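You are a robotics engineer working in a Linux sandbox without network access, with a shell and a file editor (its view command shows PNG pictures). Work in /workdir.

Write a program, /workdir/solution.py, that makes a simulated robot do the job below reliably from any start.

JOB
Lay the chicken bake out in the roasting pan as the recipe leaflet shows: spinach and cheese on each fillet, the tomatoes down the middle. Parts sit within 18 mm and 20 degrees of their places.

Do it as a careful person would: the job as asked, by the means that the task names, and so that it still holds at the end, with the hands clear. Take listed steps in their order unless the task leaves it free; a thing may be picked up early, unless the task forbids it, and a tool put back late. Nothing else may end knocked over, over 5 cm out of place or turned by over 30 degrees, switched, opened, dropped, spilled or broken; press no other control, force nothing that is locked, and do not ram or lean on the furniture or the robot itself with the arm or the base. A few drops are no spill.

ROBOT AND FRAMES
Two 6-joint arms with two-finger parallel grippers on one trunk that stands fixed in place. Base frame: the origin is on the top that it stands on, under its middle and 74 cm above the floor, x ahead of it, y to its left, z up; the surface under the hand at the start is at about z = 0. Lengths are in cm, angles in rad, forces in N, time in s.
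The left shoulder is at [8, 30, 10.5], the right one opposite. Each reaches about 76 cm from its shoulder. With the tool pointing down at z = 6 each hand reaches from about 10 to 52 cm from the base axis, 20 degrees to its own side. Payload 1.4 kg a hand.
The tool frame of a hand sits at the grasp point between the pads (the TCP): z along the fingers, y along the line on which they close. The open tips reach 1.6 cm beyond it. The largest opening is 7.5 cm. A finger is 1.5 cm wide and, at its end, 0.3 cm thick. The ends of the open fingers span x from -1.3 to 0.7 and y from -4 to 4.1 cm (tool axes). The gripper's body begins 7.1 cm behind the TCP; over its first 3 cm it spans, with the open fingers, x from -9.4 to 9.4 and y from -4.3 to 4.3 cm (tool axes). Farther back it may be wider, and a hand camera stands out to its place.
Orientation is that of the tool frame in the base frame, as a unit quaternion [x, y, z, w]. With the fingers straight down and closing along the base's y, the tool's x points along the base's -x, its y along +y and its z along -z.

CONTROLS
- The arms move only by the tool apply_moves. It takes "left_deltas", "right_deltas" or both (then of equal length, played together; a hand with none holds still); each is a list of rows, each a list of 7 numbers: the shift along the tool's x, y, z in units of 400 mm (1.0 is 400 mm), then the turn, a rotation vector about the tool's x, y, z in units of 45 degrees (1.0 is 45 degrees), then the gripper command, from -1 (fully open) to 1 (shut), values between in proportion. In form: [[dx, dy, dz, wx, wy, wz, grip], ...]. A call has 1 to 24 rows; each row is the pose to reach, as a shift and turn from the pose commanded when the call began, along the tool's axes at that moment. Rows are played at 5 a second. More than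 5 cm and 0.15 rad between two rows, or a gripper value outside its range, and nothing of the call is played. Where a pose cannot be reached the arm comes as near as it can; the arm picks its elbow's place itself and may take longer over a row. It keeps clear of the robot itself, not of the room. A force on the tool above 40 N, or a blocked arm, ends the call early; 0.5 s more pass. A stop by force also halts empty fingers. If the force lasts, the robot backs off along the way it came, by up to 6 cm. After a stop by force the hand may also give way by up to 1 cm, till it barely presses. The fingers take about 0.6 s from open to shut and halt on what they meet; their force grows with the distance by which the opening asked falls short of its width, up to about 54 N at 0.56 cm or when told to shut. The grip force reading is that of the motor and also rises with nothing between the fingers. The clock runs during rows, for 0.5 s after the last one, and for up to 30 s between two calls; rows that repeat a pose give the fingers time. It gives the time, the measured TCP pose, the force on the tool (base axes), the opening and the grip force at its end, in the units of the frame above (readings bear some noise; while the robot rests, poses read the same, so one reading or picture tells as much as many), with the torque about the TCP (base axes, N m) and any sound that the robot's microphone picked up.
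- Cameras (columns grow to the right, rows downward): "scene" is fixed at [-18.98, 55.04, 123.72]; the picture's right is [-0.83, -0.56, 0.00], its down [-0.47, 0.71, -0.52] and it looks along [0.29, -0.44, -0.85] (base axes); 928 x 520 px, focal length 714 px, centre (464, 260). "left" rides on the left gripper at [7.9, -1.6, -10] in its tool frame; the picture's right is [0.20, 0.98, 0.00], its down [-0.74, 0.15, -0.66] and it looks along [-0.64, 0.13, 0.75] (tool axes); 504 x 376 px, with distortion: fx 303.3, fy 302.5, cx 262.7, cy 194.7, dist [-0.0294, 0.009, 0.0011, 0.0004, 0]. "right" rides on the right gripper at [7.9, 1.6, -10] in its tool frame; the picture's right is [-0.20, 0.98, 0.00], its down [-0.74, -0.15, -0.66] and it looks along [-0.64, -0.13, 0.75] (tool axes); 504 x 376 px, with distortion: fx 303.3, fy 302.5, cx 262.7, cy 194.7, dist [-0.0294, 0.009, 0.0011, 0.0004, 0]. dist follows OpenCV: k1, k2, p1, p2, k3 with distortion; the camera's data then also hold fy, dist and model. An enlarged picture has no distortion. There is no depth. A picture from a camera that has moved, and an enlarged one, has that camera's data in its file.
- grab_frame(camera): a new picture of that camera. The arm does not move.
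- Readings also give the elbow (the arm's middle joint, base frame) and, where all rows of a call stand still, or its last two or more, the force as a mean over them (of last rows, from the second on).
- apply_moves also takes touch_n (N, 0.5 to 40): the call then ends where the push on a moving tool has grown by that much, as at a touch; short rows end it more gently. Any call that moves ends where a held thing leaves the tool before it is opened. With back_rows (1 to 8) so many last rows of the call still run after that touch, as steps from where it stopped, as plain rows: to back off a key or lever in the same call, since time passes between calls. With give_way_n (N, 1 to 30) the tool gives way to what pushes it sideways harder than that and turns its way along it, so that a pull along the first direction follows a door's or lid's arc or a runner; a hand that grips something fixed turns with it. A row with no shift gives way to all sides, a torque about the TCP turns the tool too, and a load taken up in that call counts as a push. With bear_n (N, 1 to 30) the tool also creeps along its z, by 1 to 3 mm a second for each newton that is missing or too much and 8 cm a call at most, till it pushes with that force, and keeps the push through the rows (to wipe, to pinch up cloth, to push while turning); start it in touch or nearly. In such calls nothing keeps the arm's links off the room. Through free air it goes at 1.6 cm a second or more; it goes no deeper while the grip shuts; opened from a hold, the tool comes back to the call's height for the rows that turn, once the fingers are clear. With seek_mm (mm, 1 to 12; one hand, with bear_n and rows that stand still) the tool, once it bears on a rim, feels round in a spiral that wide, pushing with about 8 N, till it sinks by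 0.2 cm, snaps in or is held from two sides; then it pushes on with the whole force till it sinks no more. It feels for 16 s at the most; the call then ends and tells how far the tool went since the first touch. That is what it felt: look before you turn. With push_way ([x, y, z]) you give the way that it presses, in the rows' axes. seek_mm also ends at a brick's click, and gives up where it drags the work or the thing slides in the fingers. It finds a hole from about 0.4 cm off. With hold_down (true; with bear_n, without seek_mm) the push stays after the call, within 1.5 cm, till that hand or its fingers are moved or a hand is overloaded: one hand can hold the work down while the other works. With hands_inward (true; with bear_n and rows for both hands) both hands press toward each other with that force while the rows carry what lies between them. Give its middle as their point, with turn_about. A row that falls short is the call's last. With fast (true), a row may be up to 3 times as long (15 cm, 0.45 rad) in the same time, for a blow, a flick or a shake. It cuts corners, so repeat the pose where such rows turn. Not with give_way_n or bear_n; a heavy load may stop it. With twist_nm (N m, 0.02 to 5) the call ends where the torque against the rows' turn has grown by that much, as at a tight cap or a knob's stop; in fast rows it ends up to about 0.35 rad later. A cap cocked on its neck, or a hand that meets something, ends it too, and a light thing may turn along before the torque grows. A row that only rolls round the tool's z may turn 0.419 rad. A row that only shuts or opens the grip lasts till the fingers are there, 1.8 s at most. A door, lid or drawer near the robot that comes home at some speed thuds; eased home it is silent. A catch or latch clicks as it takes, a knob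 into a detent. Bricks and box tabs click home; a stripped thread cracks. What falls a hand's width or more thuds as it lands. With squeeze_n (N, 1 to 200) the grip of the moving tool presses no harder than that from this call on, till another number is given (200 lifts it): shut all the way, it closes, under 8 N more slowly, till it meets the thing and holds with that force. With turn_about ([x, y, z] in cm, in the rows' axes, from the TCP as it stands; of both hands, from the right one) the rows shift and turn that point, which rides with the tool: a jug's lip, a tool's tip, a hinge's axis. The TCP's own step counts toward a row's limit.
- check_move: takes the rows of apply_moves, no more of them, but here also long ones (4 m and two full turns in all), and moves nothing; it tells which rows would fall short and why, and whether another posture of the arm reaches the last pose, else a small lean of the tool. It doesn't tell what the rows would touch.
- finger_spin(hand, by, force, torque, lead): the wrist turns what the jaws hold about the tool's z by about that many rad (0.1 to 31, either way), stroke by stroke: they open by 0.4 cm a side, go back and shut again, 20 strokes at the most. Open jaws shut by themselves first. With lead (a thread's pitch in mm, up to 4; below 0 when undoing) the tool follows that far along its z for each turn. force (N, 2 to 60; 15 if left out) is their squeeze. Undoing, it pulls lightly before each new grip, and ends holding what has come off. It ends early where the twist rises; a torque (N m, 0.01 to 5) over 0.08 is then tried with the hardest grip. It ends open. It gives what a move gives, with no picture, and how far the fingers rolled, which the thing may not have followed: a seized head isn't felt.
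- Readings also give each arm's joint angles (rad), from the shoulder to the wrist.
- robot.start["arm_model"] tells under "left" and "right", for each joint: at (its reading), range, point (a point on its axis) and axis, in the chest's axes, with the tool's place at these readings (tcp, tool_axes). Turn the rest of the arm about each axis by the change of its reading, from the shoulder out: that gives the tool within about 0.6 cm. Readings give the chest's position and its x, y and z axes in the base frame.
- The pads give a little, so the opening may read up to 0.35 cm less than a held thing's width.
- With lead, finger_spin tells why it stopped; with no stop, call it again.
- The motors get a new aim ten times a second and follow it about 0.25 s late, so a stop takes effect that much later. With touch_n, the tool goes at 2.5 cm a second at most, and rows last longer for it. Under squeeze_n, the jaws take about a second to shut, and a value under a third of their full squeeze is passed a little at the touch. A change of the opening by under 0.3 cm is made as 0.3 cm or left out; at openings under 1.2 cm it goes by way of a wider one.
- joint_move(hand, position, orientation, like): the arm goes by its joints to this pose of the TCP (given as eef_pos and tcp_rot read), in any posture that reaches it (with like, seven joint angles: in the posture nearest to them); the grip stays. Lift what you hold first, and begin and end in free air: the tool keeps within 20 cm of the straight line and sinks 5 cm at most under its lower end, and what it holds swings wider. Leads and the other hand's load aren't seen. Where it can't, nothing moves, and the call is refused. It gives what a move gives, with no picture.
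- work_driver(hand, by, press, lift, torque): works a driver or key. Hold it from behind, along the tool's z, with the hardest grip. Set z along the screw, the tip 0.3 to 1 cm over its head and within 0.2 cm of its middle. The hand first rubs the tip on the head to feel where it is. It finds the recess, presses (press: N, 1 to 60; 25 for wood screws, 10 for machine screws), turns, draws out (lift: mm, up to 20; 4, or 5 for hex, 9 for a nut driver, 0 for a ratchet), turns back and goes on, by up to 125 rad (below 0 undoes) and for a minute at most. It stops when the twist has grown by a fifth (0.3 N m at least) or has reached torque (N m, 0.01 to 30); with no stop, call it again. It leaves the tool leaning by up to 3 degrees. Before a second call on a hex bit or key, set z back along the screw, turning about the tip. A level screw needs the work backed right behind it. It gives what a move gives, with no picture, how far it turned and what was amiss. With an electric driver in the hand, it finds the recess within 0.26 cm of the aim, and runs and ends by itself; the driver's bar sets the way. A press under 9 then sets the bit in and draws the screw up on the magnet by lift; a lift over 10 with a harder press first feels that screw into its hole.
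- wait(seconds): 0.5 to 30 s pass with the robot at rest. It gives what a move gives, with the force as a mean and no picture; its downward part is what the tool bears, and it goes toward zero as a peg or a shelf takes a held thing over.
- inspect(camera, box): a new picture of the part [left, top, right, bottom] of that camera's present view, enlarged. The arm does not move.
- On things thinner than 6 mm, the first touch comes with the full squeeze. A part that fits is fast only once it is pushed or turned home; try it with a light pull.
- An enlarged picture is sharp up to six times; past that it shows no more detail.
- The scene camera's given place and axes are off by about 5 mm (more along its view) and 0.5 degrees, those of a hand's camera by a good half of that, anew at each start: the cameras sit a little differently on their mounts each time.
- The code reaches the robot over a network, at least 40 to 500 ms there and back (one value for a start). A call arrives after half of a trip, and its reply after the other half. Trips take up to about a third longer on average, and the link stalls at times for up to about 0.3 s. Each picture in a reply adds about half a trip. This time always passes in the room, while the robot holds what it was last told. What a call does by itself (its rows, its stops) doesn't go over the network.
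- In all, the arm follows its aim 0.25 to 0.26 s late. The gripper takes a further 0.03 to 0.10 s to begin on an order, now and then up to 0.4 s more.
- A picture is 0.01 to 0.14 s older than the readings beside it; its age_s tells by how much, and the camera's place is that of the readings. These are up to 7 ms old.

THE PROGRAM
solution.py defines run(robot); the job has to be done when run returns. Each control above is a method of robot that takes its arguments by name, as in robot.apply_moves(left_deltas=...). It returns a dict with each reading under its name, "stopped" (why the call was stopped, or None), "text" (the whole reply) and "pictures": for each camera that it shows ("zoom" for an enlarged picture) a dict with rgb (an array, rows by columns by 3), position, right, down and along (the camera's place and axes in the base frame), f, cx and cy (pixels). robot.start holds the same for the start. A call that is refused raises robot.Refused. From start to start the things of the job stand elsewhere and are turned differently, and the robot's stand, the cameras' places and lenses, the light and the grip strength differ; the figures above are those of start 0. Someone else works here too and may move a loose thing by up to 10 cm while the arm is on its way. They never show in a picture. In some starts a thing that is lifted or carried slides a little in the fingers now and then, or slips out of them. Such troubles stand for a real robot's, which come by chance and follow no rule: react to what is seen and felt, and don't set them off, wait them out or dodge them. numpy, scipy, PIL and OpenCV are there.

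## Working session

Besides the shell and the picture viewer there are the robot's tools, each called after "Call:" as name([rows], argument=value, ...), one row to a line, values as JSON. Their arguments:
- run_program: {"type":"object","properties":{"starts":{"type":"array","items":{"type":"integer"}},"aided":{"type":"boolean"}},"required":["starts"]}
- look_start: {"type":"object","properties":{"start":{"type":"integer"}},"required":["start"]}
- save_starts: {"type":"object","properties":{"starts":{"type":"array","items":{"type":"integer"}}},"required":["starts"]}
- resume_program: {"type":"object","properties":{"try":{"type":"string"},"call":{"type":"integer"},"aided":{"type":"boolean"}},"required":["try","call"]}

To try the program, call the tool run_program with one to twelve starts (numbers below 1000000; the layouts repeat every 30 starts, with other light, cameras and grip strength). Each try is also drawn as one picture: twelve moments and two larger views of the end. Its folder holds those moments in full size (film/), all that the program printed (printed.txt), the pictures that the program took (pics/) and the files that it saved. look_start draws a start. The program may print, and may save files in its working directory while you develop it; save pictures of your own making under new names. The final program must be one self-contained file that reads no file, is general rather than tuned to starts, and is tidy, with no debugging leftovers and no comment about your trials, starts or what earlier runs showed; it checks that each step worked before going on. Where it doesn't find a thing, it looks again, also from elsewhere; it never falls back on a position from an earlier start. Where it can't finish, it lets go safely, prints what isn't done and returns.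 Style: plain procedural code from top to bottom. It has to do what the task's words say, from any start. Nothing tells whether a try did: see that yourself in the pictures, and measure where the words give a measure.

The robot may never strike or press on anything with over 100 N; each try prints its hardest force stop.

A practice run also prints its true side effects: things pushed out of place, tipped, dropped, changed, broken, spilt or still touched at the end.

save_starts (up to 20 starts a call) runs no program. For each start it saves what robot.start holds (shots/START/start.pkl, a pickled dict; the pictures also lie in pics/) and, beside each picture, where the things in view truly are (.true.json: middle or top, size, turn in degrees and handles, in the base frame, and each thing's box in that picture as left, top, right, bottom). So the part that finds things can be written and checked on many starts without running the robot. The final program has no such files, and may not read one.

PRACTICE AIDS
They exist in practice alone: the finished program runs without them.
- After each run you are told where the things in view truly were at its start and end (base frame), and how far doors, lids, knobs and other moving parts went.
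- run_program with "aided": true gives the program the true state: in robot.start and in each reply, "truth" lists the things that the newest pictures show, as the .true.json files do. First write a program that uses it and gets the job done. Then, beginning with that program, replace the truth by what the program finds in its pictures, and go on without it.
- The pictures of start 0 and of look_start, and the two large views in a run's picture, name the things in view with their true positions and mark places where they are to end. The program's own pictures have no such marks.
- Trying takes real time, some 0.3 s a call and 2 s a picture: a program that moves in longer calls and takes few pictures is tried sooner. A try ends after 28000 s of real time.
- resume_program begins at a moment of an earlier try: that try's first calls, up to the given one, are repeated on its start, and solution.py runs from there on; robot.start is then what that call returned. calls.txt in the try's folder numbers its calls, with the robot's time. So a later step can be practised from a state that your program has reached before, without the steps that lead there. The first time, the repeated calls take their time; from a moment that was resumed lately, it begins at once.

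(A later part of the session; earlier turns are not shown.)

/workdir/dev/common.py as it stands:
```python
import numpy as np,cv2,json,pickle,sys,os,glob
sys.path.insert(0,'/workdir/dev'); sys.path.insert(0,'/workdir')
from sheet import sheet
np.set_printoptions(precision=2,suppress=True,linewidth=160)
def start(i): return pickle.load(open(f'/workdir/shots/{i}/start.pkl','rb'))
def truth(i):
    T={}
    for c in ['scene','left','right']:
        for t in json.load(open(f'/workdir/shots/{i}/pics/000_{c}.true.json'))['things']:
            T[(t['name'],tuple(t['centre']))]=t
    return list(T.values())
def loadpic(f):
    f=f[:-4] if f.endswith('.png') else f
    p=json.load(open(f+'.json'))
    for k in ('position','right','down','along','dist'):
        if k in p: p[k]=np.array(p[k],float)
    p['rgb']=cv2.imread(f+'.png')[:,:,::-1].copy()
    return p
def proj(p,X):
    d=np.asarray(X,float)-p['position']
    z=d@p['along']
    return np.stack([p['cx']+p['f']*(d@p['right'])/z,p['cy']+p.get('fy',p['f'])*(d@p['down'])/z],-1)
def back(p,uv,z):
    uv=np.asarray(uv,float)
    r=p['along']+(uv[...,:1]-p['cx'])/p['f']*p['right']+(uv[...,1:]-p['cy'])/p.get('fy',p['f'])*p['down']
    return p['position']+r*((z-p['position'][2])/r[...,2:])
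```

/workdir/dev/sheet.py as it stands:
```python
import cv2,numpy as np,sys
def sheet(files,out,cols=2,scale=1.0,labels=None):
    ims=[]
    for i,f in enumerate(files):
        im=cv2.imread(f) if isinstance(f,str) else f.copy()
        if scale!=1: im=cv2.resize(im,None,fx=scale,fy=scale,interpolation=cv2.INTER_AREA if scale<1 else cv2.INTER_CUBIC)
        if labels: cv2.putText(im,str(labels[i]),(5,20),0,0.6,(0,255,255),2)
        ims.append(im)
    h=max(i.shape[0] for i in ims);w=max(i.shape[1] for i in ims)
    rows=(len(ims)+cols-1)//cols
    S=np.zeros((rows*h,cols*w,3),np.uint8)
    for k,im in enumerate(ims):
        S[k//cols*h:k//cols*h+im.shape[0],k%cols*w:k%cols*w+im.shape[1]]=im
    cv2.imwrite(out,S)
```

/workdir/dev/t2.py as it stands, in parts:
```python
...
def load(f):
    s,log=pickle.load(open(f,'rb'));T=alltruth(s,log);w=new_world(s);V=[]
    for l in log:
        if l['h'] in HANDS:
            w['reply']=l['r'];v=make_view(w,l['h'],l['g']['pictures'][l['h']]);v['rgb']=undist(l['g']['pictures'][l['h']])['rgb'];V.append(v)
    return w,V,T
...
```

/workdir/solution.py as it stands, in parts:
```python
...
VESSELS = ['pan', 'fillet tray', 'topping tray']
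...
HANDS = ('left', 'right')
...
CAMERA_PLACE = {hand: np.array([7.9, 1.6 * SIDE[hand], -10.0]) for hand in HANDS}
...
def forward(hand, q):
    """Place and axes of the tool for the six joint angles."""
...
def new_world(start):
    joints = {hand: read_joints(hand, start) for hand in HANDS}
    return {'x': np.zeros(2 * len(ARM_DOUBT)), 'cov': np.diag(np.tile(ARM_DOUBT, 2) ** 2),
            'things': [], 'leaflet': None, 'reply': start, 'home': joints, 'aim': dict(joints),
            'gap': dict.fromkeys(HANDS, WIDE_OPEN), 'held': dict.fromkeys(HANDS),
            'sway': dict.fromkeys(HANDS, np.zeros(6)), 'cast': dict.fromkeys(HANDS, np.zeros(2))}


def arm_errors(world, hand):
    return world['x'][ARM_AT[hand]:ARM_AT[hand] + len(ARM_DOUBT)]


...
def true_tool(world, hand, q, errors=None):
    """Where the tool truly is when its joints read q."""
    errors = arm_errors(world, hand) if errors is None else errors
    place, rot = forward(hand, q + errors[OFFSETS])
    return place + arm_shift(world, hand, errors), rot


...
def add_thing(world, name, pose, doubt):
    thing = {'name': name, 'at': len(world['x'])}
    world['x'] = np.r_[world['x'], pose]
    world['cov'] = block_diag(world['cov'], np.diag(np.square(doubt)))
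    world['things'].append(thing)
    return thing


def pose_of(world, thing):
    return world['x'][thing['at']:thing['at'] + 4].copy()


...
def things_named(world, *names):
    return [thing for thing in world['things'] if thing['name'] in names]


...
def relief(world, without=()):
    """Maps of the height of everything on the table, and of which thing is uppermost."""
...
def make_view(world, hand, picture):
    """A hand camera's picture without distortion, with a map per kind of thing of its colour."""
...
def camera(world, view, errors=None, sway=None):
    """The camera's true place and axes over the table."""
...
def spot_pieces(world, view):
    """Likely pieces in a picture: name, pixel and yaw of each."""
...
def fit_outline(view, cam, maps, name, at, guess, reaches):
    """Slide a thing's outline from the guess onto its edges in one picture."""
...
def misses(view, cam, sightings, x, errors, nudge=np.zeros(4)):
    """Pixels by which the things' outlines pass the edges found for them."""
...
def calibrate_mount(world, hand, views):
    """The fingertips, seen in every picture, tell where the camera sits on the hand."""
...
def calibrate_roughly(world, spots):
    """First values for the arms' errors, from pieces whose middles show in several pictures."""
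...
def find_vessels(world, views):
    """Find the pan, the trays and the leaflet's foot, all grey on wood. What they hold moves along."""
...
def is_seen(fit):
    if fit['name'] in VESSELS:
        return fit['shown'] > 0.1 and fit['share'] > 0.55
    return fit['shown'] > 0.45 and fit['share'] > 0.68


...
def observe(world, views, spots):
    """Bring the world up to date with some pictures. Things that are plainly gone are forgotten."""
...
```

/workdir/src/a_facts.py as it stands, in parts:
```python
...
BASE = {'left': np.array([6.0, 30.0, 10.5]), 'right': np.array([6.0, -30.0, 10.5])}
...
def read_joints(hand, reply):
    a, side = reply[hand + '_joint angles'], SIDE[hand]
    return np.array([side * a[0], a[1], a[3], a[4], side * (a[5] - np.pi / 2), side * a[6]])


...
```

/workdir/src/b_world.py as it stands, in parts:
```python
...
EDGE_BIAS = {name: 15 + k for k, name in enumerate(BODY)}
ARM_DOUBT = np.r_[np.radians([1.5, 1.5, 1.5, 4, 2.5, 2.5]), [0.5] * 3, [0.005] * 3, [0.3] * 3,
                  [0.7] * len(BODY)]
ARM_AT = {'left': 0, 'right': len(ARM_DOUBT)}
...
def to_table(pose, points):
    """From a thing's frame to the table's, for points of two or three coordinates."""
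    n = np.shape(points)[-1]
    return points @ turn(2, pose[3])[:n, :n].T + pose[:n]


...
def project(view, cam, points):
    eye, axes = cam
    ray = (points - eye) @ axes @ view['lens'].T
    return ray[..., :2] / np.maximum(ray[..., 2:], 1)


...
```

```bash
cd /workdir; cut -c1-260 runs/008_start16/printed.txt | head -75
```

```text
SURVEY call 70 pan 37.2 3.0 0.0 -90 (15/0); fille 34.2 33.5 -0.0 -78 (15/0); toppi 37.2 -27.6 -0.0 -90 (13/0); fille 26.2 27.1 0.4 -2 (8/0); fille 39.8 39.3 0.4 8 (9/0); fille 26.6 36.4 0.4 16 (6/0); fille 41.8 30.6 0.4 -163 (10/0); red t 33.7 -33.9 0.4 (8/0);
LEG call 70 t 102.6 fillet [26.57 36.44  0.42  0.29] -> [42.71  9.49  0.4  -1.57] left tilt 0 rise 0.3 final
  descend True calls 3 miss [0.14 0.03 0.05] force [0.0, -0.9, 2.0]
  pick True gap 4.62 grip 7.2
  descend True calls 3 miss [-0.13  0.04 -0.03] force [-2.8, 2.1, 2.9]
  place True [42.74  9.35  0.42 -1.56] 1 True
LEG call 86 t 147.6 fillet [26.24 27.11  0.42 -0.03] -> [31.72 -3.53  0.4  -1.57] left tilt 0 rise 0.3 final
  descend True calls 3 miss [-0.06 -0.07 -0.09] force [2.2, 1.6, 0.6]
  pick True gap 4.6 grip 8.1
  descend True calls 5 miss [-0.11  0.16  0.06] force [2.6, -5.6, 10.0]
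  place True [31.99 -3.65  0.43 -1.53] 1 True
LEG call 104 t 182.0 fillet [39.82 39.33  0.38  0.14] -> [42.71 -3.52  0.4  -1.57] left tilt 5 rise 0.3 final
  descend True calls 5 miss [ 0.04 -0.03 -0.09] force [0.6, 0.6, -2.1]
  pick True gap 4.62 grip 7.1
  descend True calls 5 miss [ 0.02 -0.05  0.09] force [-2.8, 3.3, -0.8]
  place True [42.95 -3.26  0.41 -1.52] 1 True
LEG call 124 t 220.5 fillet [41.76 30.62  0.38  3.43] -> [25.48 33.19  0.4  -1.35] left tilt 0 rise 0.3 RELAY
  descend True calls 3 miss [-0.05 -0.02 -0.03] force [-0.3, 0.4, 2.3]
  pick True gap 4.64 grip 7.1
  descend True calls 3 miss [-0.05  0.05  0.09] force [-0.2, 0.7, 0.4]
  place True [25.38 33.5   0.42 -1.37] 1 True
LEG call 140 t 253.0 fillet [25.38 33.5   0.42 -1.37] -> [31.69  9.45  0.4  -1.57] left tilt 0 rise 0.3 final
  descend True calls 3 miss [ 0.02  0.15 -0.1 ] force [1.2, -0.9, 1.0]
  pick True gap 4.62 grip 6.5
  descend True calls 4 miss [ 0.04 -0.02 -0.07] force [-0.1, -0.5, 1.8]
  place True [31.7   9.39  0.41 -1.58] 1 True
LEG call 158 t 288.6 red tomato [ 33.67 -33.98   0.4   -0.  ] -> [37.18 12.86  0.4  -0.  ] right tilt 20 rise 0.3 final
  descend True calls 3 miss [-0.13 -0.03 -0.1 ] force [0.2, 0.5, 1.7]
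  pick True gap 2.68 grip 5.6
  descend True calls 5 miss [0.37 0.21 0.18] force [0.7, 3.4, 11.8]
  LOOK call 177 gone [('fillet', array([42.85,  9.46,  0.38, -1.56])), ('red tomato', array([37.18, 12.85,  0.4 , -0.  ]))] new [] stale False []
  place True [37.18 12.85  0.4  -0.  ] 0 False
SURVEY call 249 pan 37.2 2.9 -0.0 -90 (13/0); fille 34.1 33.5 -0.1 -78 (15/0); toppi 37.1 -27.7 -0.0 -90 (10/0); red t 25.0 -33.6 0.4 (3/0); yello 47.2 -34.9 0.4 (7/0); yello 38.5 -33.6 0.4 (7/0); spina 33.7 -20.6 0.4 (7/0); spina 40.5 -20.5 0.4 (8/0); spina 2
LEG call 249 t 438.8 yellow tomato [ 38.47 -33.6    0.39  -0.  ] -> [37.16  6.23  0.4  -0.  ] right tilt -5 rise 0.3 final
  descend True calls 3 miss [-0.09  0.07 -0.08] force [-0.9, 0.0, 1.7]
  pick True gap 2.68 grip 5.1
  descend True calls 3 miss [ 0.09 -0.15 -0.06] force [-5.5, -7.0, -0.9]
  place True [37.21  6.2   0.4  -0.  ] 1 True
LEG call 266 t 483.9 yellow tomato [ 47.13 -34.87   0.38   0.  ] -> [37.18 -0.35  0.4  -0.  ] right tilt 5 rise 0.3 final
  descend True calls 5 miss [-0.23 -0.01 -0.33] force [7.1, 0.5, 0.4]
  pick True gap 2.71 grip 5.4
  descend True calls 3 miss [-0.01  0.05  0.08] force [-6.5, -4.8, -0.1]
  place True [37.44 -0.36  0.39 -0.  ] 1 True
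LEG call 285 t 520.9 red tomato [ 24.93 -33.57   0.42  -0.  ] -> [37.19 -6.95  0.4  -0.  ] right tilt 0 rise 0.3 final
  descend True calls 3 miss [ 0.02 -0.   -0.09] force [0.2, 1.4, 2.2]
  pick True gap 2.75 grip 3.4
  descend True calls 3 miss [ 0.07 -0.04  0.07] force [-1.9, -1.0, 0.9]
  place True [37.31 -7.04  0.4  -0.  ] 1 True
LEG call 301 t 551.4 spinach [ 27.11 -20.57   0.42   0.  ] -> [42.79  9.55  2.64 -0.  ] left tilt -10 rise 0.3 final
  descend True calls 4 miss [-0.15  0.11 -0.01] force [5.4, -6.5, 4.2]
  pick True gap 3.96 grip 4.0
  descend True calls 5 miss [ 0.13 -0.06 -0.1 ] force [-6.3, 4.1, -0.5]
  place True [43.07  9.82  2.61 -0.  ] 1 True
LEG call 322 t 599.3 spinach [ 33.74 -20.54   0.4   -0.  ] -> [31.96 -3.58  2.73 -0.  ] right tilt 0 rise 0.3 final
  descend True calls 3 miss [0.04 0.12 0.01] force [-0.5, 0.1, 2.1]
  pick True gap 3.92 grip 6.3
  descend True calls 3 miss [-0.07 -0.1  -0.01] force [1.1, 0.2, 0.9]
  place True [32.45 -3.62  2.7   0.  ] 1 True
LEG call 340 t 636.6 spinach [ 40.44 -20.5    0.36   0.  ] -> [42.89 -3.32  2.62 -0.  ] right tilt 10 rise 0.3 final
  descend True calls 3 miss [0.02 0.03 0.07] force [-1.1, -0.8, 0.4]
  pick True gap 3.89 grip 6.1
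  descend True calls 4 miss [-0.18  0.04  0.02] force [1.7, 0.8, 6.4]
  place True [42.64 -4.06  2.45 -0.  ] 1 True
LEG call 357 t 666.5 spinach [ 47.09 -20.43   0.36   0.  ] -> [31.66  9.52  2.74 -0.  ] right tilt 10 rise 0.3 final
  descend True calls 3 miss [0.1  0.08 0.08] force [-0.4, -0.4, 1.6]
  pick True gap 3.96 grip 6.6
  descend True calls 4 miss [ 0.02 -0.06  0.04] force [-6.5, -7.1, 1.2]
  LOOK call 374 gone [('red tomato', array([37.32, 11.99,  0.37, -0.  ])), ('yellow tomato', array([37.19,  6.29,  0.39, -0.  ])), ('yellow tomato', array([37.46, -0.33,  0.39, -0.  ]))] new [('red tomato', array([38.18, 13.25,  0.41,  0.  ])), ('yellow tomato
  place True [31.65  9.53  2.75  0.  ] 0 True
LEG call 374 t 698.5 yellow tomato [38.11  0.45  0.41  0.  ] -> [37.19 -0.34  0.4  -0.  ] left tilt 5 rise 0.3 final
  LOOK call 379 gone [('yellow tomato', array([37.29,  6.54,  0.4 ,  0.  ]))] new [('yellow tomato', array([37.19,  6.37,  0.4 ,  0.  ]))] stale False []
  descend True calls 5 miss [ 0.05 -0.06 -0.21] force [1.0, -0.9, 0.6]
  pick True gap 2.64 grip 8.2
  descend True calls 3 miss [-0.16 -0.03 -0.03] force [4.3, -3.2, -0.5]
  place True [37.02 -0.34  0.4  -0.  ] 1 True
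```

View /workdir/runs/008_start16/film.png

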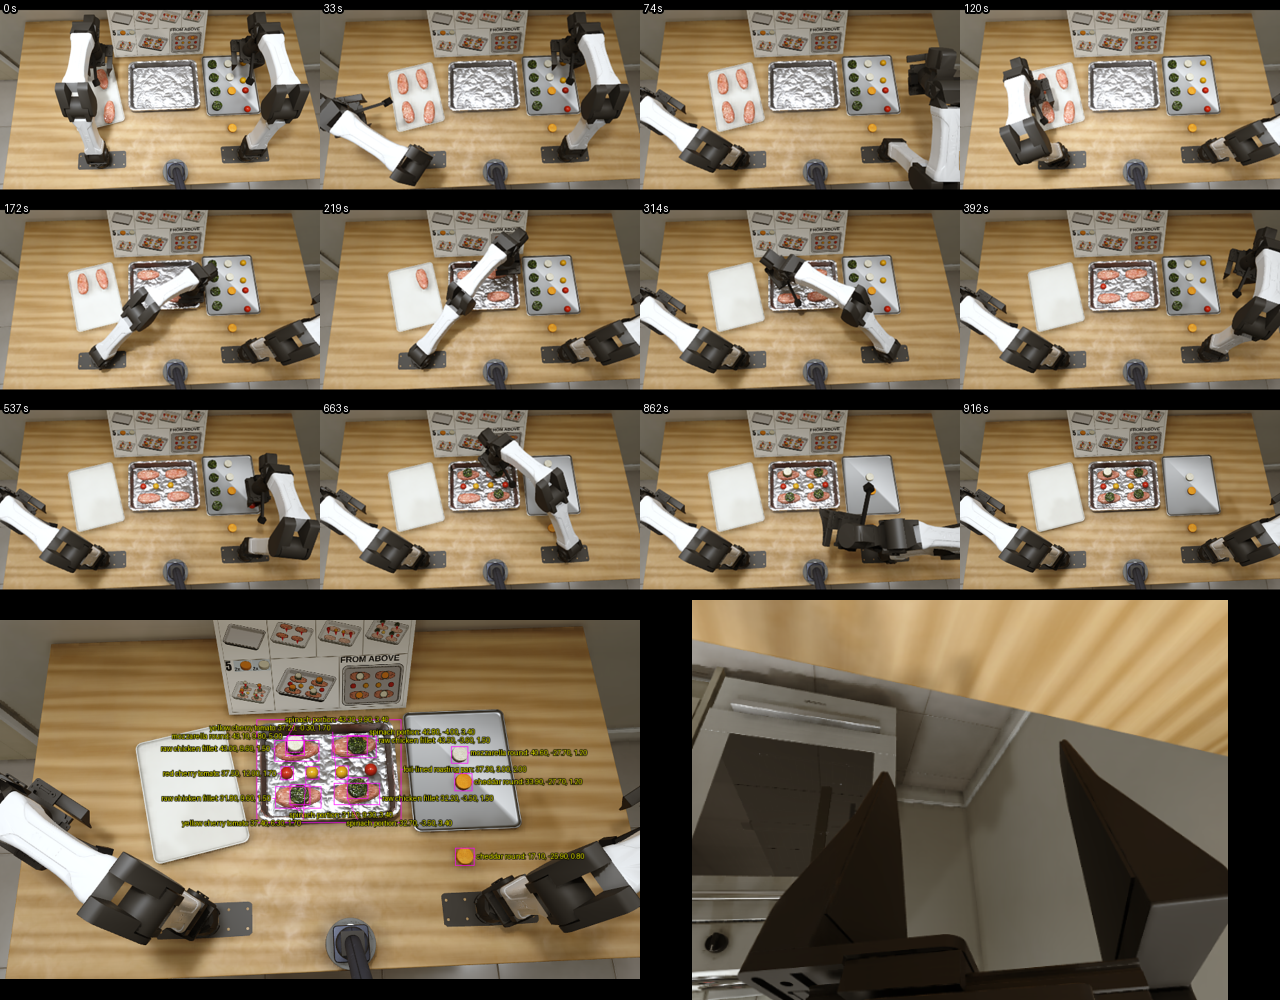

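```bash
cd /workdir
cat > dev/rp.py <<'E'
from common import *
import solution as S
from solution import *
NM={'raw chicken fillet':'fillet','spinach portion':'spinach','mozzarella round':'mozzarella','cheddar round':'cheddar','red cherry tomato':'red tomato','yellow cherry tomato':'yellow tomato','foil-lined roasting pan':'pan','steel tray':'topping tray','white tray':'fillet tray'}
def tpose(t): return np.r_[t['centre'][:2],t['foot_top_z'][0],np.radians(t['yaw'])*(NM[t['name']] in VESSELS+['fillet'])]
def loadlog(d):
    s,log=pickle.load(open(f'/workdir/runs/{d}/log.pkl','rb'))
    for k,kw,r in log:
        for p in r.get('pictures',{}).values(): p['rgb']=cv2.imdecode(p['rgb'],1)
    return s,log
def views_of(s,log):
    w=new_world(s)
    for n,(k,kw,r) in enumerate(log):
        if k=='grab_frame':
            h=kw['camera'];v=make_view(w,h,r['pictures'][h]);v.update(n=n+1,truth=r.get('truth'),pic=r['pictures'][h],reply=w['reply']);yield v
        elif 'left_eef_pos' in r: w['reply']=r
E
cat > dev/t12.py <<'E'
from rp import *
from scipy.optimize import least_squares
s,log=loadlog(sys.argv[1]);w=new_world(s);V=list(views_of(s,log))
V0=V[:32]
for h in HANDS: calibrate_mount(w,h,[v for v in V0 if v['hand']==h])
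SP=[x for v in V0 for x in spot_pieces(w,v)];calibrate_roughly(w,SP);find_vessels(w,V0);observe(w,V0,SP)
out=[];ves={t['name']:pose_of(w,t) for t in things_named(w,*VESSELS)}
for v in V:
    u=dict(w,things=[],x=w['x'][:48],cov=w['cov'][:48,:48]);h=v['hand'];v['sway']=np.zeros(6)
    tcp=true_tool(w,h,v['q'])[0]
    for t in v['truth']:
        if np.linalg.norm(np.array(t['centre'])-tcp)>3.5: add_thing(u,NM[t['name']],tpose(t),[.05]*4)
    maps=relief(u);cam0=cam=camera(w,v);x=np.zeros(6)
    def mv(x): Q=Rotation.from_rotvec(x[:3]).as_matrix();return tcp+Q@(cam0[0]-tcp)+x[3:],Q@cam0[1]
    for re in ((30,14,6),(14,8,5),(6,4)):
        F=[fit_outline(v,mv(x),maps,t['name'],t['at'],pose_of(u,t),re) for t in u['things']];F=[f for f in F if is_seen(f)]
        if len(F)<2: break
        r=least_squares(lambda x:np.r_[misses(v,mv(x),F,u['x'],arm_errors(w,h))/2,x/([.03]*3+[1]*3)],x,loss='soft_l1',f_scale=.5);x=r.x
    else:
        p=v['pic'];t,R=forward(h,v['q']);dp=p['position']-(t+R@CAMERA_PLACE[h])
        out.append((v['n'],h,v['q'],x,cam0,F and [(f['name'],pose_of(u,[t for t in u['things'] if t['at']==f['at']][0]),f['local'],f['edge'],f['normal']) for f in F],v['lens']))
        if v['n']>70 and not 178<v['n']<250 and v['n']<420: print(v['n'],h[0],v['q'],'rot',np.degrees(x[:3]).round(1),'tcp',x[3:].round(1),len(F),'dp',dp.round(1))
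pickle.dump((w['x'][:48],w['home'],out),open(f'dev/cam_{sys.argv[1]}.pkl','wb'))
E
python dev/t12.py 008_start16
```

```text
72 l [ 0.35 -0.06  2.04  1.13  0.04  0.02] rot [-0.5 -0.7  0.2] tcp [-0.   0.1  0.1] 3 dp [ 0.  -0.1  0. ]
88 l [-0.1  -0.1   2.08  1.13  0.04 -0.09] rot [-0.1 -0.1  0.1] tcp [ 0.1 -0.  -0.1] 2 dp [ 0.  -0.1  0. ]
95 l [-0.98  0.76  0.93  1.4   0.05  0.55] rot [ 0.4 -0.2 -0.1] tcp [ 0.4  0.3 -0.3] 2 dp [-0.  -0.1  0. ]
104 l [-0.97  0.76  0.94  1.39  0.04  0.58] rot [-0.1 -0.3  0.4] tcp [ 0.2  0.3 -0.6] 2 dp [-0.1 -0.1  0. ]
106 l [0.29 0.34 1.58 1.11 0.05 0.13] rot [-0.6 -0.1 -0. ] tcp [-0.1  0.3 -0.1] 2 dp [ 0.  -0.1  0. ]
115 l [-0.76  0.96  0.55  1.45  0.1   0.77] rot [ 1.5 -5.3  0.7] tcp [-0.9 -0.4 -0.3] 2 dp [-0.1 -0.2  0. ]
124 l [-0.77  0.95  0.58  1.44  0.11  0.77] rot [ 0.6 -0.7 -0.1] tcp [ 0.1  0.3 -0.6] 3 dp [-0.  -0.1  0. ]
158 l [-0.76  0.31  1.63  1.16  0.04  0.78] rot [-0.1 -1.4  0.1] tcp [-0.   0.2 -0.4] 3 dp [-0.1 -0.1  0. ]
161 r [-0.11 -0.09  2.1   0.91  0.03  0.07] rot [-0.1 -0.6  0.2] tcp [ 0.1  0.2 -0. ] 3 dp [-0.1  0.1  0. ]
251 r [-0.11  0.61  1.22  1.5  -0.02  0.07] rot [ 0.3 -0.6 -0.1] tcp [0.3 0.1 0.1] 4 dp [-0.1  0.1  0. ]
259 r [ 0.94  0.81  0.88  1.48  0.08 -1.8 ] rot [-0.5  0.5 -0.5] tcp [ 0.6 -0.3 -0.4] 4 dp [-0.1  0.1  0. ]
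266 r [ 0.95  0.81  0.89  1.47  0.08 -1.81] rot [-0.5  0.1 -0.7] tcp [ 0.6 -0.2 -0.6] 6 dp [-0.2  0.1 -0. ]
269 r [-0.1   0.76  0.92  1.47  0.02  0.07] rot [ 0.2  1.  -0.4] tcp [ 0.1 -0.1  0.1] 2 dp [-0.   0.1  0. ]
278 r [0.7  0.8  0.86 1.48 0.03 0.45] rot [ 0.7  1.1 -0.3] tcp [ 0.4 -0.3 -0.4] 4 dp [-0.1  0.2  0. ]
285 r [0.7  0.81 0.85 1.49 0.04 0.45] rot [-0.1 -3.8 -0.3] tcp [ 0.1 -0.3 -0.4] 4 dp [-0.1  0.2 -0. ]
287 r [-0.12 -0.02  2.02  1.26  0.01 -0.13] rot [-0.2 -2.7 -0.9] tcp [ 0.3  0.7 -0.9] 2 dp [-0.1  0.1  0. ]
294 r [ 0.56  0.73  0.99  1.5  -0.    0.32] rot [-0.4 -0.6 -0.1] tcp [ 0.2 -0.  -0.2] 8 dp [-0.1  0.1  0.1]
301 r [ 0.56  0.72  1.02  1.49 -0.    0.33] rot [-0.4 -0.7 -0.5] tcp [ 0.4 -0.2 -0.3] 6 dp [-0.   0.1  0. ]
305 l [-1.03  1.02  0.5   1.45  0.21 -1.9 ] rot [-0.2 -0.9 -0.2] tcp [ 0.3  0.4 -0.8] 3 dp [ 0.  -0.1  0.1]
313 l [-0.68  0.71  0.95  1.47 -0.1   0.95] rot [ 0.4 -0.6  0.2] tcp [ 0.1  0.  -0.3] 5 dp [-0.1 -0.1  0. ]
322 l [-0.68  0.73  0.94  1.48 -0.11  0.97] rot [-0.1  0.3 -0. ] tcp [ 0.3  0.2 -0.4] 7 dp [-0.1 -0.1  0. ]
326 r [ 0.33  0.36  1.56  1.33 -0.01 -0.12] rot [-0.2 -0.5 -0.3] tcp [0.2 0.1 0.1] 5 dp [-0.1  0.1  0. ]
333 r [ 0.73  0.62  1.08  1.49 -0.    0.07] rot [-0.8 -1.1 -0.7] tcp [ 0.2 -0.1 -0.3] 4 dp [-0.1  0.1  0. ]
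340 r [ 0.73  0.62  1.09  1.49 -0.    0.07] rot [-0.7 -0.7 -0.8] tcp [ 0.4 -0.1 -0.3] 7 dp [-0.1  0.1  0. ]
342 r [ 0.27  0.42  1.47  1.22 -0.05 -0.38] rot [-0.   0.3 -0.4] tcp [ 0.3 -0.2  0.2] 4 dp [-0.1  0.2  0. ]
349 r [ 0.6   0.87  0.65  1.52 -0.01 -0.06] rot [ 1.  -1.1 -0.3] tcp [ 0.4 -0.1  0.2] 6 dp [-0.1  0.1  0. ]
357 r [ 0.59  0.86  0.71  1.5   0.   -0.06] rot [-1.1 -0.9 -0.7] tcp [ 0.  -0.2 -0.2] 4 dp [-0.1  0.2  0.2]
359 r [ 0.23  0.71  1.01  1.37 -0.05 -0.41] rot [ 0.3  1.3 -0.4] tcp [ 0.3 -0.3  0.1] 2 dp [-0.1  0.1 -0. ]
366 r [0.94 0.84 0.7  1.46 0.01 0.07] rot [-0.8 -1.6 -0.5] tcp [ 0.  -0.3 -0.6] 4 dp [-0.1  0.1  0.1]
374 r [0.95 0.85 0.69 1.46 0.02 0.08] rot [-1.1  0.6  0. ] tcp [ 0.2 -0.9 -1. ] 7 dp [-0.1  0.1 -0. ]
379 l [-0.72  0.72  0.96  1.32  0.02 -0.33] rot [ 0.5 -0.8  0.1] tcp [ 0.1  0.2 -0.3] 7 dp [ 0.  -0.1  0. ]
388 l [-0.73  0.69  1.03  1.31 -0.01 -0.75] rot [0.7 1.  0.1] tcp [ 0.2  0.2 -0.3] 7 dp [-0.  -0.1  0. ]
395 l [-0.73  0.69  1.03  1.31 -0.01 -0.75] rot [ 0.6 -1.1  0.4] tcp [ 0.3  0.2 -0.4] 6 dp [ 0.  -0.1  0. ]
399 r [0.08 0.21 1.83 0.7  0.04 0.04] rot [ 0.1 -2.2 -0. ] tcp [-0.3  0.1  0.1] 2 dp [-0.1  0.1  0. ]
407 r [ 0.78  0.76  0.84  1.11 -0.02 -0.07] rot [-3.2  4.9 -2.3] tcp [1.  0.1 0.1] 2 dp [-0.1  0.1  0.1]
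```

```bash
cd /workdir; cat > dev/t13.py <<'E'
from rp import *
from scipy.optimize import least_squares
x0,home,out=pickle.load(open(f'dev/cam_{sys.argv[1]}.pkl','rb'));s,log=loadlog(sys.argv[1])
def lastdir(h,n):
    Q=[read_joints(h,r) for k,kw,r in log[:n] if k=='apply_moves'];d=np.zeros(6)
    for a,b in zip(Q,Q[1:]): d=np.clip(d+(b-a)/0.005,-1,1)
    return d
def grav(h,q):
    t,R=forward(h,q);com=t+R@[-3.5,0,-10]-BASE[h];rad=np.array([np.cos(q[0]),np.sin(q[0]),0]);rc=com@rad
    r1=2;r2=r1+26.4*np.sin(q[1]);r3=r2+25.22*np.sin(q[1]+q[2]-.24)
    t3=(rc-r3);t2=(rc-r2)+1.0*(r3-r2)*.8;t1=(rc-r1)+1.0*((r3-r2)*.8+r2-r1)+.8*(r2-r1)
    return np.array([t1/100,t2/50,t3/10,np.sin(q[4])])
for h in HANDS:
    O=[o for o in out if o[1]==h and sum(len(f[2]) for f in o[5])>30]
    D=[(o[2],grav(h,o[2]),lastdir(h,o[0]),np.vstack([to_table(f[1],f[2]) for f in o[5]]),np.vstack([f[3] for f in o[5]]),np.vstack([f[4] for f in o[5]]),np.concatenate([[EDGE_BIAS[f[0]]]*len(f[2]) for f in o[5]]),{'lens':o[6],'hand':h,'q':o[2]}) for o in O]
    w={'home':home};n=24;print(h,len(D))
    for mode in ('','g','b','s','t','gb','gs','gt','gbst'):
        def res(x):
            R=[]
            for q,g,d,X,E,N,B,v in D:
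                sw=np.zeros(6)
                if 'g' in mode: sw[1:5]+=x[n:n+4]*(g-grav(h,home[h])) if 0 else x[n:n+4]*(g-G0)
                if 'b' in mode: sw+=x[n+4:n+10]*d
                if 's' in mode: sw+=x[n+10:n+16]*(q-home[h])
                if 't' in mode: sw[3:5]+=x[n+16:n+18]*np.tanh(g[2:]*[20,40])
                R.append(((project(v,camera(w,v,x[:n],sw),X)-E)*N).sum(1)+x[B])
            return R
        G0=grav(h,home[h]);sd=np.r_[ARM_DOUBT,[.03]*4,[.01]*6,[.03]*6,[.02]*2]
        r=least_squares(lambda x:np.r_[np.concatenate(res(x))/3,x/sd],np.r_[x0[ARM_AT[h]:ARM_AT[h]+n],np.zeros(18)],loss='soft_l1',f_scale=.4,x_scale=sd,max_nfev=12);x=r.x;R=res(x)
        m=np.array([np.mean(abs(a)) for a in R]);k=np.array([o[0]>70 and not 178<o[0]<250 and o[0]<420 for o in O])
        print(' %4s'%mode,'survey %.2f work %.2f worst %.1f'%(np.median(m[~k]),np.median(m[k]),m.max()),np.degrees(x[:6]).round(1),*([np.degrees(x[n:n+4]).round(1)] if 'g' in mode else []),*([np.degrees(x[n+4:n+10]).round(2)] if 'b' in mode else []),*([(100*x[n+10:n+16]).round(1)] if 's' in mode else []),*([np.degrees(x[n+16:]).round(2)] if 't' in mode else []))
    print([(o[0],round(a,1)) for o,a in zip(O,m.tolist()) if a>1.3])
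E
python dev/t13.py 008_start16
```

```text
left 42
      survey 0.96 work 1.46 worst 2.9 [-0.9  0.7  0.2  2.1 -2.2  0.8]
    g survey 0.92 work 1.33 worst 2.6 [-0.9  0.4  0.7  1.7 -2.2  0.9] [0.5 4.2 0.2 0.2]
    b survey 0.91 work 1.40 worst 2.3 [-0.9  0.7  0.1  2.2 -2.2  0.8] [-0.05 -0.01  0.02 -0.03  0.02 -0.09]
    s survey 0.91 work 1.39 worst 2.1 [-1.   0.8 -0.7  2.9 -2.2  0.8] [-0.4 -0.1 -0.3 -2.5 -0.  -0. ]
    t survey 0.97 work 1.42 worst 2.8 [-0.9  0.6  0.4  1.9 -2.2  0.8] [ 0.11 -0.01]
   gb survey 0.88 work 1.38 worst 1.9 [-0.9  0.4  0.6  1.8 -2.2  0.9] [0.5 4.7 0.3 0.3] [-0.04 -0.01  0.02 -0.06 -0.02 -0.07]
   gs survey 0.92 work 1.34 worst 2.0 [-1.   0.6 -1.2  3.2 -2.2  0.9] [-5.8  4.7 -0.1 -0.3] [-0.4  6.6 -0.1 -2.6 -0.6 -0. ]
   gt survey 0.93 work 1.37 worst 2.2 [-0.9  0.3  0.5  2.  -2.2  0.8] [ 0.5 -0.2 -0.  -0.8] [ 0.2 -0. ]
 gbst survey 0.90 work 1.37 worst 1.7 [-1.   0.2  1.   1.4 -2.2  0.9] [-3.5  0.2  0.2 -0.6] [-0.02  0.02  0.01 -0.07 -0.04 -0.06] [-0.3  4.9  0.3  1.2 -1.   0. ] [0.28 0.01]
[(106, 1.5), (124, 1.7), (188, 1.6), (305, 1.5), (379, 1.6), (388, 1.7), (395, 1.7), (425, 1.4), (427, 1.7)]
right 53
      survey 1.01 work 2.06 worst 9.9 [ 0.1  1.5 -0.4 -7.1 -0.8  1.6]
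    g survey 1.03 work 1.79 worst 9.0 [ 0.1  1.9 -2.2 -5.3 -0.9  1.5] [-0.7  1.3 -1.8  2.1]
    b survey 1.04 work 1.97 worst 9.3 [ 0.1  1.4 -0.8 -6.6 -0.8  1.5] [ 0.04 -0.1  -0.05 -0.1  -0.04 -0.06]
    s survey 1.00 work 1.78 worst 8.9 [ 0.1  0.5  1.1 -8.  -0.8  1.6] [ 0.1 -0.  -0.8  1.1  0.6 -0.2]
    t survey 1.00 work 2.00 worst 10.3 [ 0.2  1.4 -0.6 -6.9 -0.8  1.6] [-0.11  0.06]
   gb survey 1.02 work 1.81 worst 8.7 [ 0.1  1.8 -2.1 -5.4 -0.9  1.4] [-0.7  1.1 -1.7  2.2] [ 0.05 -0.09 -0.03 -0.04 -0.04 -0.03]
   gs survey 0.97 work 1.59 worst 9.6 [ 0.1  0.7 -0.  -7.1 -0.8  1.4] [-9.6  5.5 -0.9  0.3] [ 0.1 11.1 -0.3  1.7  0.5 -0.2]
   gt survey 1.03 work 1.77 worst 9.5 [ 0.2  1.6 -1.9 -5.4 -0.8  1.5] [-0.3  1.4 -1.6  0.1] [0.15 0.11]
 gbst survey 0.96 work 1.69 worst 10.0 [ 0.1  0.3  1.3 -8.  -0.7  1.5] [-7.5  4.2 -0.4 -1. ] [ 0.07 -0.1  -0.06 -0.09 -0.07 -0.03] [ 0.   9.3 -0.3  2.7 -1.9 -0.1] [0.24 0.29]
[(42, 1.8), (69, 1.4), (161, 1.4), (219, 1.4), (221, 1.7), (223, 2.6), (259, 1.4), (266, 1.5), (285, 2.1), (287, 2.3), (294, 1.8), (301, 2.3), (333, 2.2), (340, 1.9), (342, 1.6), (349, 10.0), (357, 1.4), (359, 1.9), (374, 7.2), (407, 2.1), (458, 1.3), (460, 1.6), (462, 1.8), (487, 2.1)]
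```

```bash
cd /workdir && ls && wc -l src/* dev/debug.py && cat src/a_facts.py
```

```text
dev
pics
runs
shots
solution.py
src
start0
  154 src/a_facts.py
  286 src/b_world.py
  352 src/c_fit.py
  217 src/d_plan.py
  292 src/e_job.py
   43 dev/debug.py
 1344 total
"""Lay the chicken bake out in the roasting pan as the recipe leaflet shows.

The hand cameras survey the table, and the same pictures calibrate the arms. Each piece is then
looked at, picked, carried, set down and looked at again. Lengths are in cm, angles in rad.
"""
import cv2
import numpy as np
from numpy.lib.stride_tricks import sliding_window_view
from scipy.linalg import block_diag
from scipy.spatial.transform import Rotation

# ---------------------------------------------------------------- the recipe and the things

# The leaflet's steps in their order: piece, and place in the pan's frame (x along its long side).
CORNERS = [(-6.5, 5.5), (6.5, -5.5), (6.5, 5.5), (-6.5, -5.5)]
RECIPE = [
    [('fillet', c) for c in CORNERS],
    [('red tomato', (-9.9, 0)), ('yellow tomato', (-3.3, 0)),
     ('yellow tomato', (3.3, 0)), ('red tomato', (9.9, 0))],
    [('spinach', c) for c in CORNERS],
    [('mozzarella', c) for c in CORNERS[:2]] + [('cheddar', c) for c in CORNERS[2:]],
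]


def circle(radius, n=32):
    a = np.arange(n) * 2 * np.pi / n
    return radius * np.c_[np.cos(a), np.sin(a)]


def rounded_box(length, width, radius):
    a = np.linspace(0, np.pi / 2, 7)
    arc = np.c_[np.cos(a), np.sin(a)] * radius + [length / 2 - radius, width / 2 - radius]
    return np.vstack([arc, arc[::-1] * [-1, 1], -arc, arc[::-1] * [1, -1]])


def solid(outline, layers):
    """Points on a convex body: its outline, scaled, at several heights."""
    return np.vstack([np.c_[outline * scale, np.full(len(outline), z)] for scale, z in layers])


# A fillet's narrow end points along its x.
FILLET_SIDE = np.array([[-5.05, 0.6], [-4.85, 1.15], [-4.5, 1.5], [-4, 1.83], [-3, 2.21], [-2, 2.41],
                        [-1, 2.4], [0, 2.34], [1, 2.26], [2, 2.16], [3, 1.92], [4, 1.48],
                        [4.5, 1.2], [4.9, 0.8], [5.05, 0.35]])
OUTLINE = {
    'fillet': np.vstack([FILLET_SIDE, FILLET_SIDE[::-1] * [1, -1]]),
    'red tomato': circle(1.45), 'yellow tomato': circle(1.45), 'spinach': circle(2.15),
    'mozzarella': circle(1.85), 'cheddar': circle(1.85),
    'pan': rounded_box(31, 23, 2.6),
    'fillet tray': rounded_box(21, 29, 1.6), 'topping tray': rounded_box(24, 29, 1.6),
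}
HEIGHT = {'fillet': 2.2, 'red tomato': 2.6, 'yellow tomato': 2.6, 'spinach': 1.6, 'mozzarella': 1.5,
          'cheddar': 1.5, 'pan': 4.0, 'fillet tray': 1.1, 'topping tray': 1.1}
PIECES = ['fillet', 'red tomato', 'yellow tomato', 'spinach', 'mozzarella', 'cheddar']
VESSELS = ['pan', 'fillet tray', 'topping tray']
FLOOR = 0.4  # thickness of a vessel's bottom

# What makes a thing's edge in a picture, from its underside up. White cheese shows only its top.
BALL = [(0.96 * np.cos(a), 1.3 + 1.33 * np.sin(a)) for a in np.linspace(-1.4, 1.4, 11)]
LAYERS = {
    'fillet': [(0.9, 0.05), (1, 0.8), (0.93, 1.55), ((0.76, 0.67), 2.1)],
    'red tomato': BALL, 'yellow tomato': BALL,
    'spinach': [(0.9, 0.1), (0.99, 0.8), (0.93, 1.5)],
    'mozzarella': [(0.96, 1.35)],
    'cheddar': [(0.9, 0), (0.99, 0.45), (0.99, 1.25), (0.92, 1.48)],
    'pan': [(1, 3.8)], 'fillet tray': [(1, 1.0)], 'topping tray': [(1, 1.0)],
}
BODY = {name: solid(OUTLINE[name], LAYERS[name]) for name in LAYERS}

# ---------------------------------------------------------------- the robot

HANDS = ('left', 'right')
SIDE = {'left': -1, 'right': 1}
BASE = {'left': np.array([6.0, 30.0, 10.5]), 'right': np.array([6.0, -30.0, 10.5])}
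JOINT_LOW = np.array([-2.5, -1.536, 0.035, -1.536, -1.53, -2.06])
JOINT_HIGH = np.array([2.5, 2.06, 3.054, 1.536, 1.53, 2.06])
SHOULDER, UPPER_ARM, FOREARM, WRIST, ELBOW_BEND = 2.0, 26.4, 25.22, 7.4, 0.2402
WRIST_TO_TCP = np.array([4.4, 0.0, 16.63])
TIP = 1.6  # how far the fingertips reach beyond the TCP
WIDE_OPEN = 7.5

# The right hand's camera in its tool frame (columns: right, down, along); the left one mirrors it.
CAMERA_PLACE = {hand: np.array([7.9, 1.6 * SIDE[hand], -10.0]) for hand in HANDS}
CAMERA_AXES = {'right': np.array([[-0.2032, -0.7393, -0.6419], [0.9791, -0.1524, -0.1345],
                                  [0.0017, -0.6558, 0.7549]])}
CAMERA_AXES['left'] = CAMERA_AXES['right'] * [[-1, 1, 1], [1, -1, -1], [-1, 1, 1]]

# Cross sections of a finger in the tool frame: z, least x, greatest x, thickness.
FINGER = np.array([[1.6, -0.7, 0.7, 0.3], [-1.0, -2.0, 0.7, 0.85], [-4.0, -4.5, 0.8, 1.9],
                   [-6.0, -8.5, 1.0, 2.7]])


def turn(axis, angle):
    """Rotation matrix about x, y or z (0, 1, 2); a stack of them for an array of angles."""
    i, j = (axis + 1) % 3, (axis + 2) % 3
    rot = np.zeros(np.shape(angle) + (3, 3))
    rot[..., axis, axis] = 1
    rot[..., i, i] = rot[..., j, j] = np.cos(angle)
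    rot[..., j, i] = np.sin(angle)
    rot[..., i, j] = -np.sin(angle)
    return rot


def wrap(angle):
    return (angle + np.pi) % (2 * np.pi) - np.pi


def attitude(heading, tilt):
    """Fingers down and closing level, across the heading; tilt swings their tips along it."""
    return turn(2, heading) @ turn(1, np.pi - tilt)


def forward(hand, q):
    """Place and axes of the tool for the six joint angles."""
    fore = q[1] + q[2] - ELBOW_BEND
    pitch = q[1] + q[2] + q[3]
    out = SHOULDER + UPPER_ARM * np.sin(q[1]) + FOREARM * np.sin(fore) + WRIST * np.sin(pitch)
    up = UPPER_ARM * np.cos(q[1]) + FOREARM * np.cos(fore) + WRIST * np.cos(pitch)
    rot = turn(2, q[0]) @ turn(1, pitch) @ turn(0, q[4]) @ turn(2, q[5])
    return BASE[hand] + [out * np.cos(q[0]), out * np.sin(q[0]), up] + rot @ WRIST_TO_TCP, rot


def inverse(hand, place, rot):
    """Joint angles for one tool pose or a stack of them; NaN beyond the arm's length."""
    w = place - rot @ WRIST_TO_TCP - BASE[hand]
    q0 = np.arctan2(w[..., 1], w[..., 0])
    m = turn(2, -q0) @ rot
    pitch = np.arctan2(m[..., 0, 2], m[..., 2, 2]) % (2 * np.pi)
    out = np.hypot(w[..., 0], w[..., 1]) - SHOULDER - WRIST * np.sin(pitch)
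    up = w[..., 2] - WRIST * np.cos(pitch)
    cos = (out ** 2 + up ** 2 - UPPER_ARM ** 2 - FOREARM ** 2) / (2 * UPPER_ARM * FOREARM)
    bend = np.arccos(np.where(abs(cos) <= 1, cos, np.nan))
    q1 = np.arctan2(out, up) - np.arctan2(FOREARM * np.sin(bend), UPPER_ARM + FOREARM * cos)
    q2 = bend + ELBOW_BEND
    return np.stack([q0, q1, q2, pitch - q1 - q2, -np.arcsin(np.clip(m[..., 1, 2], -1, 1)),
                     np.arctan2(m[..., 1, 0], m[..., 1, 1])], -1)


def joint_room(q):
    """How far the tightest joint is from its limit; below zero where the pose is out of reach."""
    return np.nan_to_num(np.minimum(q - JOINT_LOW, JOINT_HIGH - q), nan=-9).min(-1)


def read_joints(hand, reply):
    a, side = reply[hand + '_joint angles'], SIDE[hand]
    return np.array([side * a[0], a[1], a[3], a[4], side * (a[5] - np.pi / 2), side * a[6]])


def finger_sections(gap, side):
    """The four corners of each cross section of one finger, in the tool frame."""
    return np.array([[[x, side * (gap / 2 + y), z] for x in (low, high) for y in (0, thick)]
                     for z, low, high, thick in FINGER])
```

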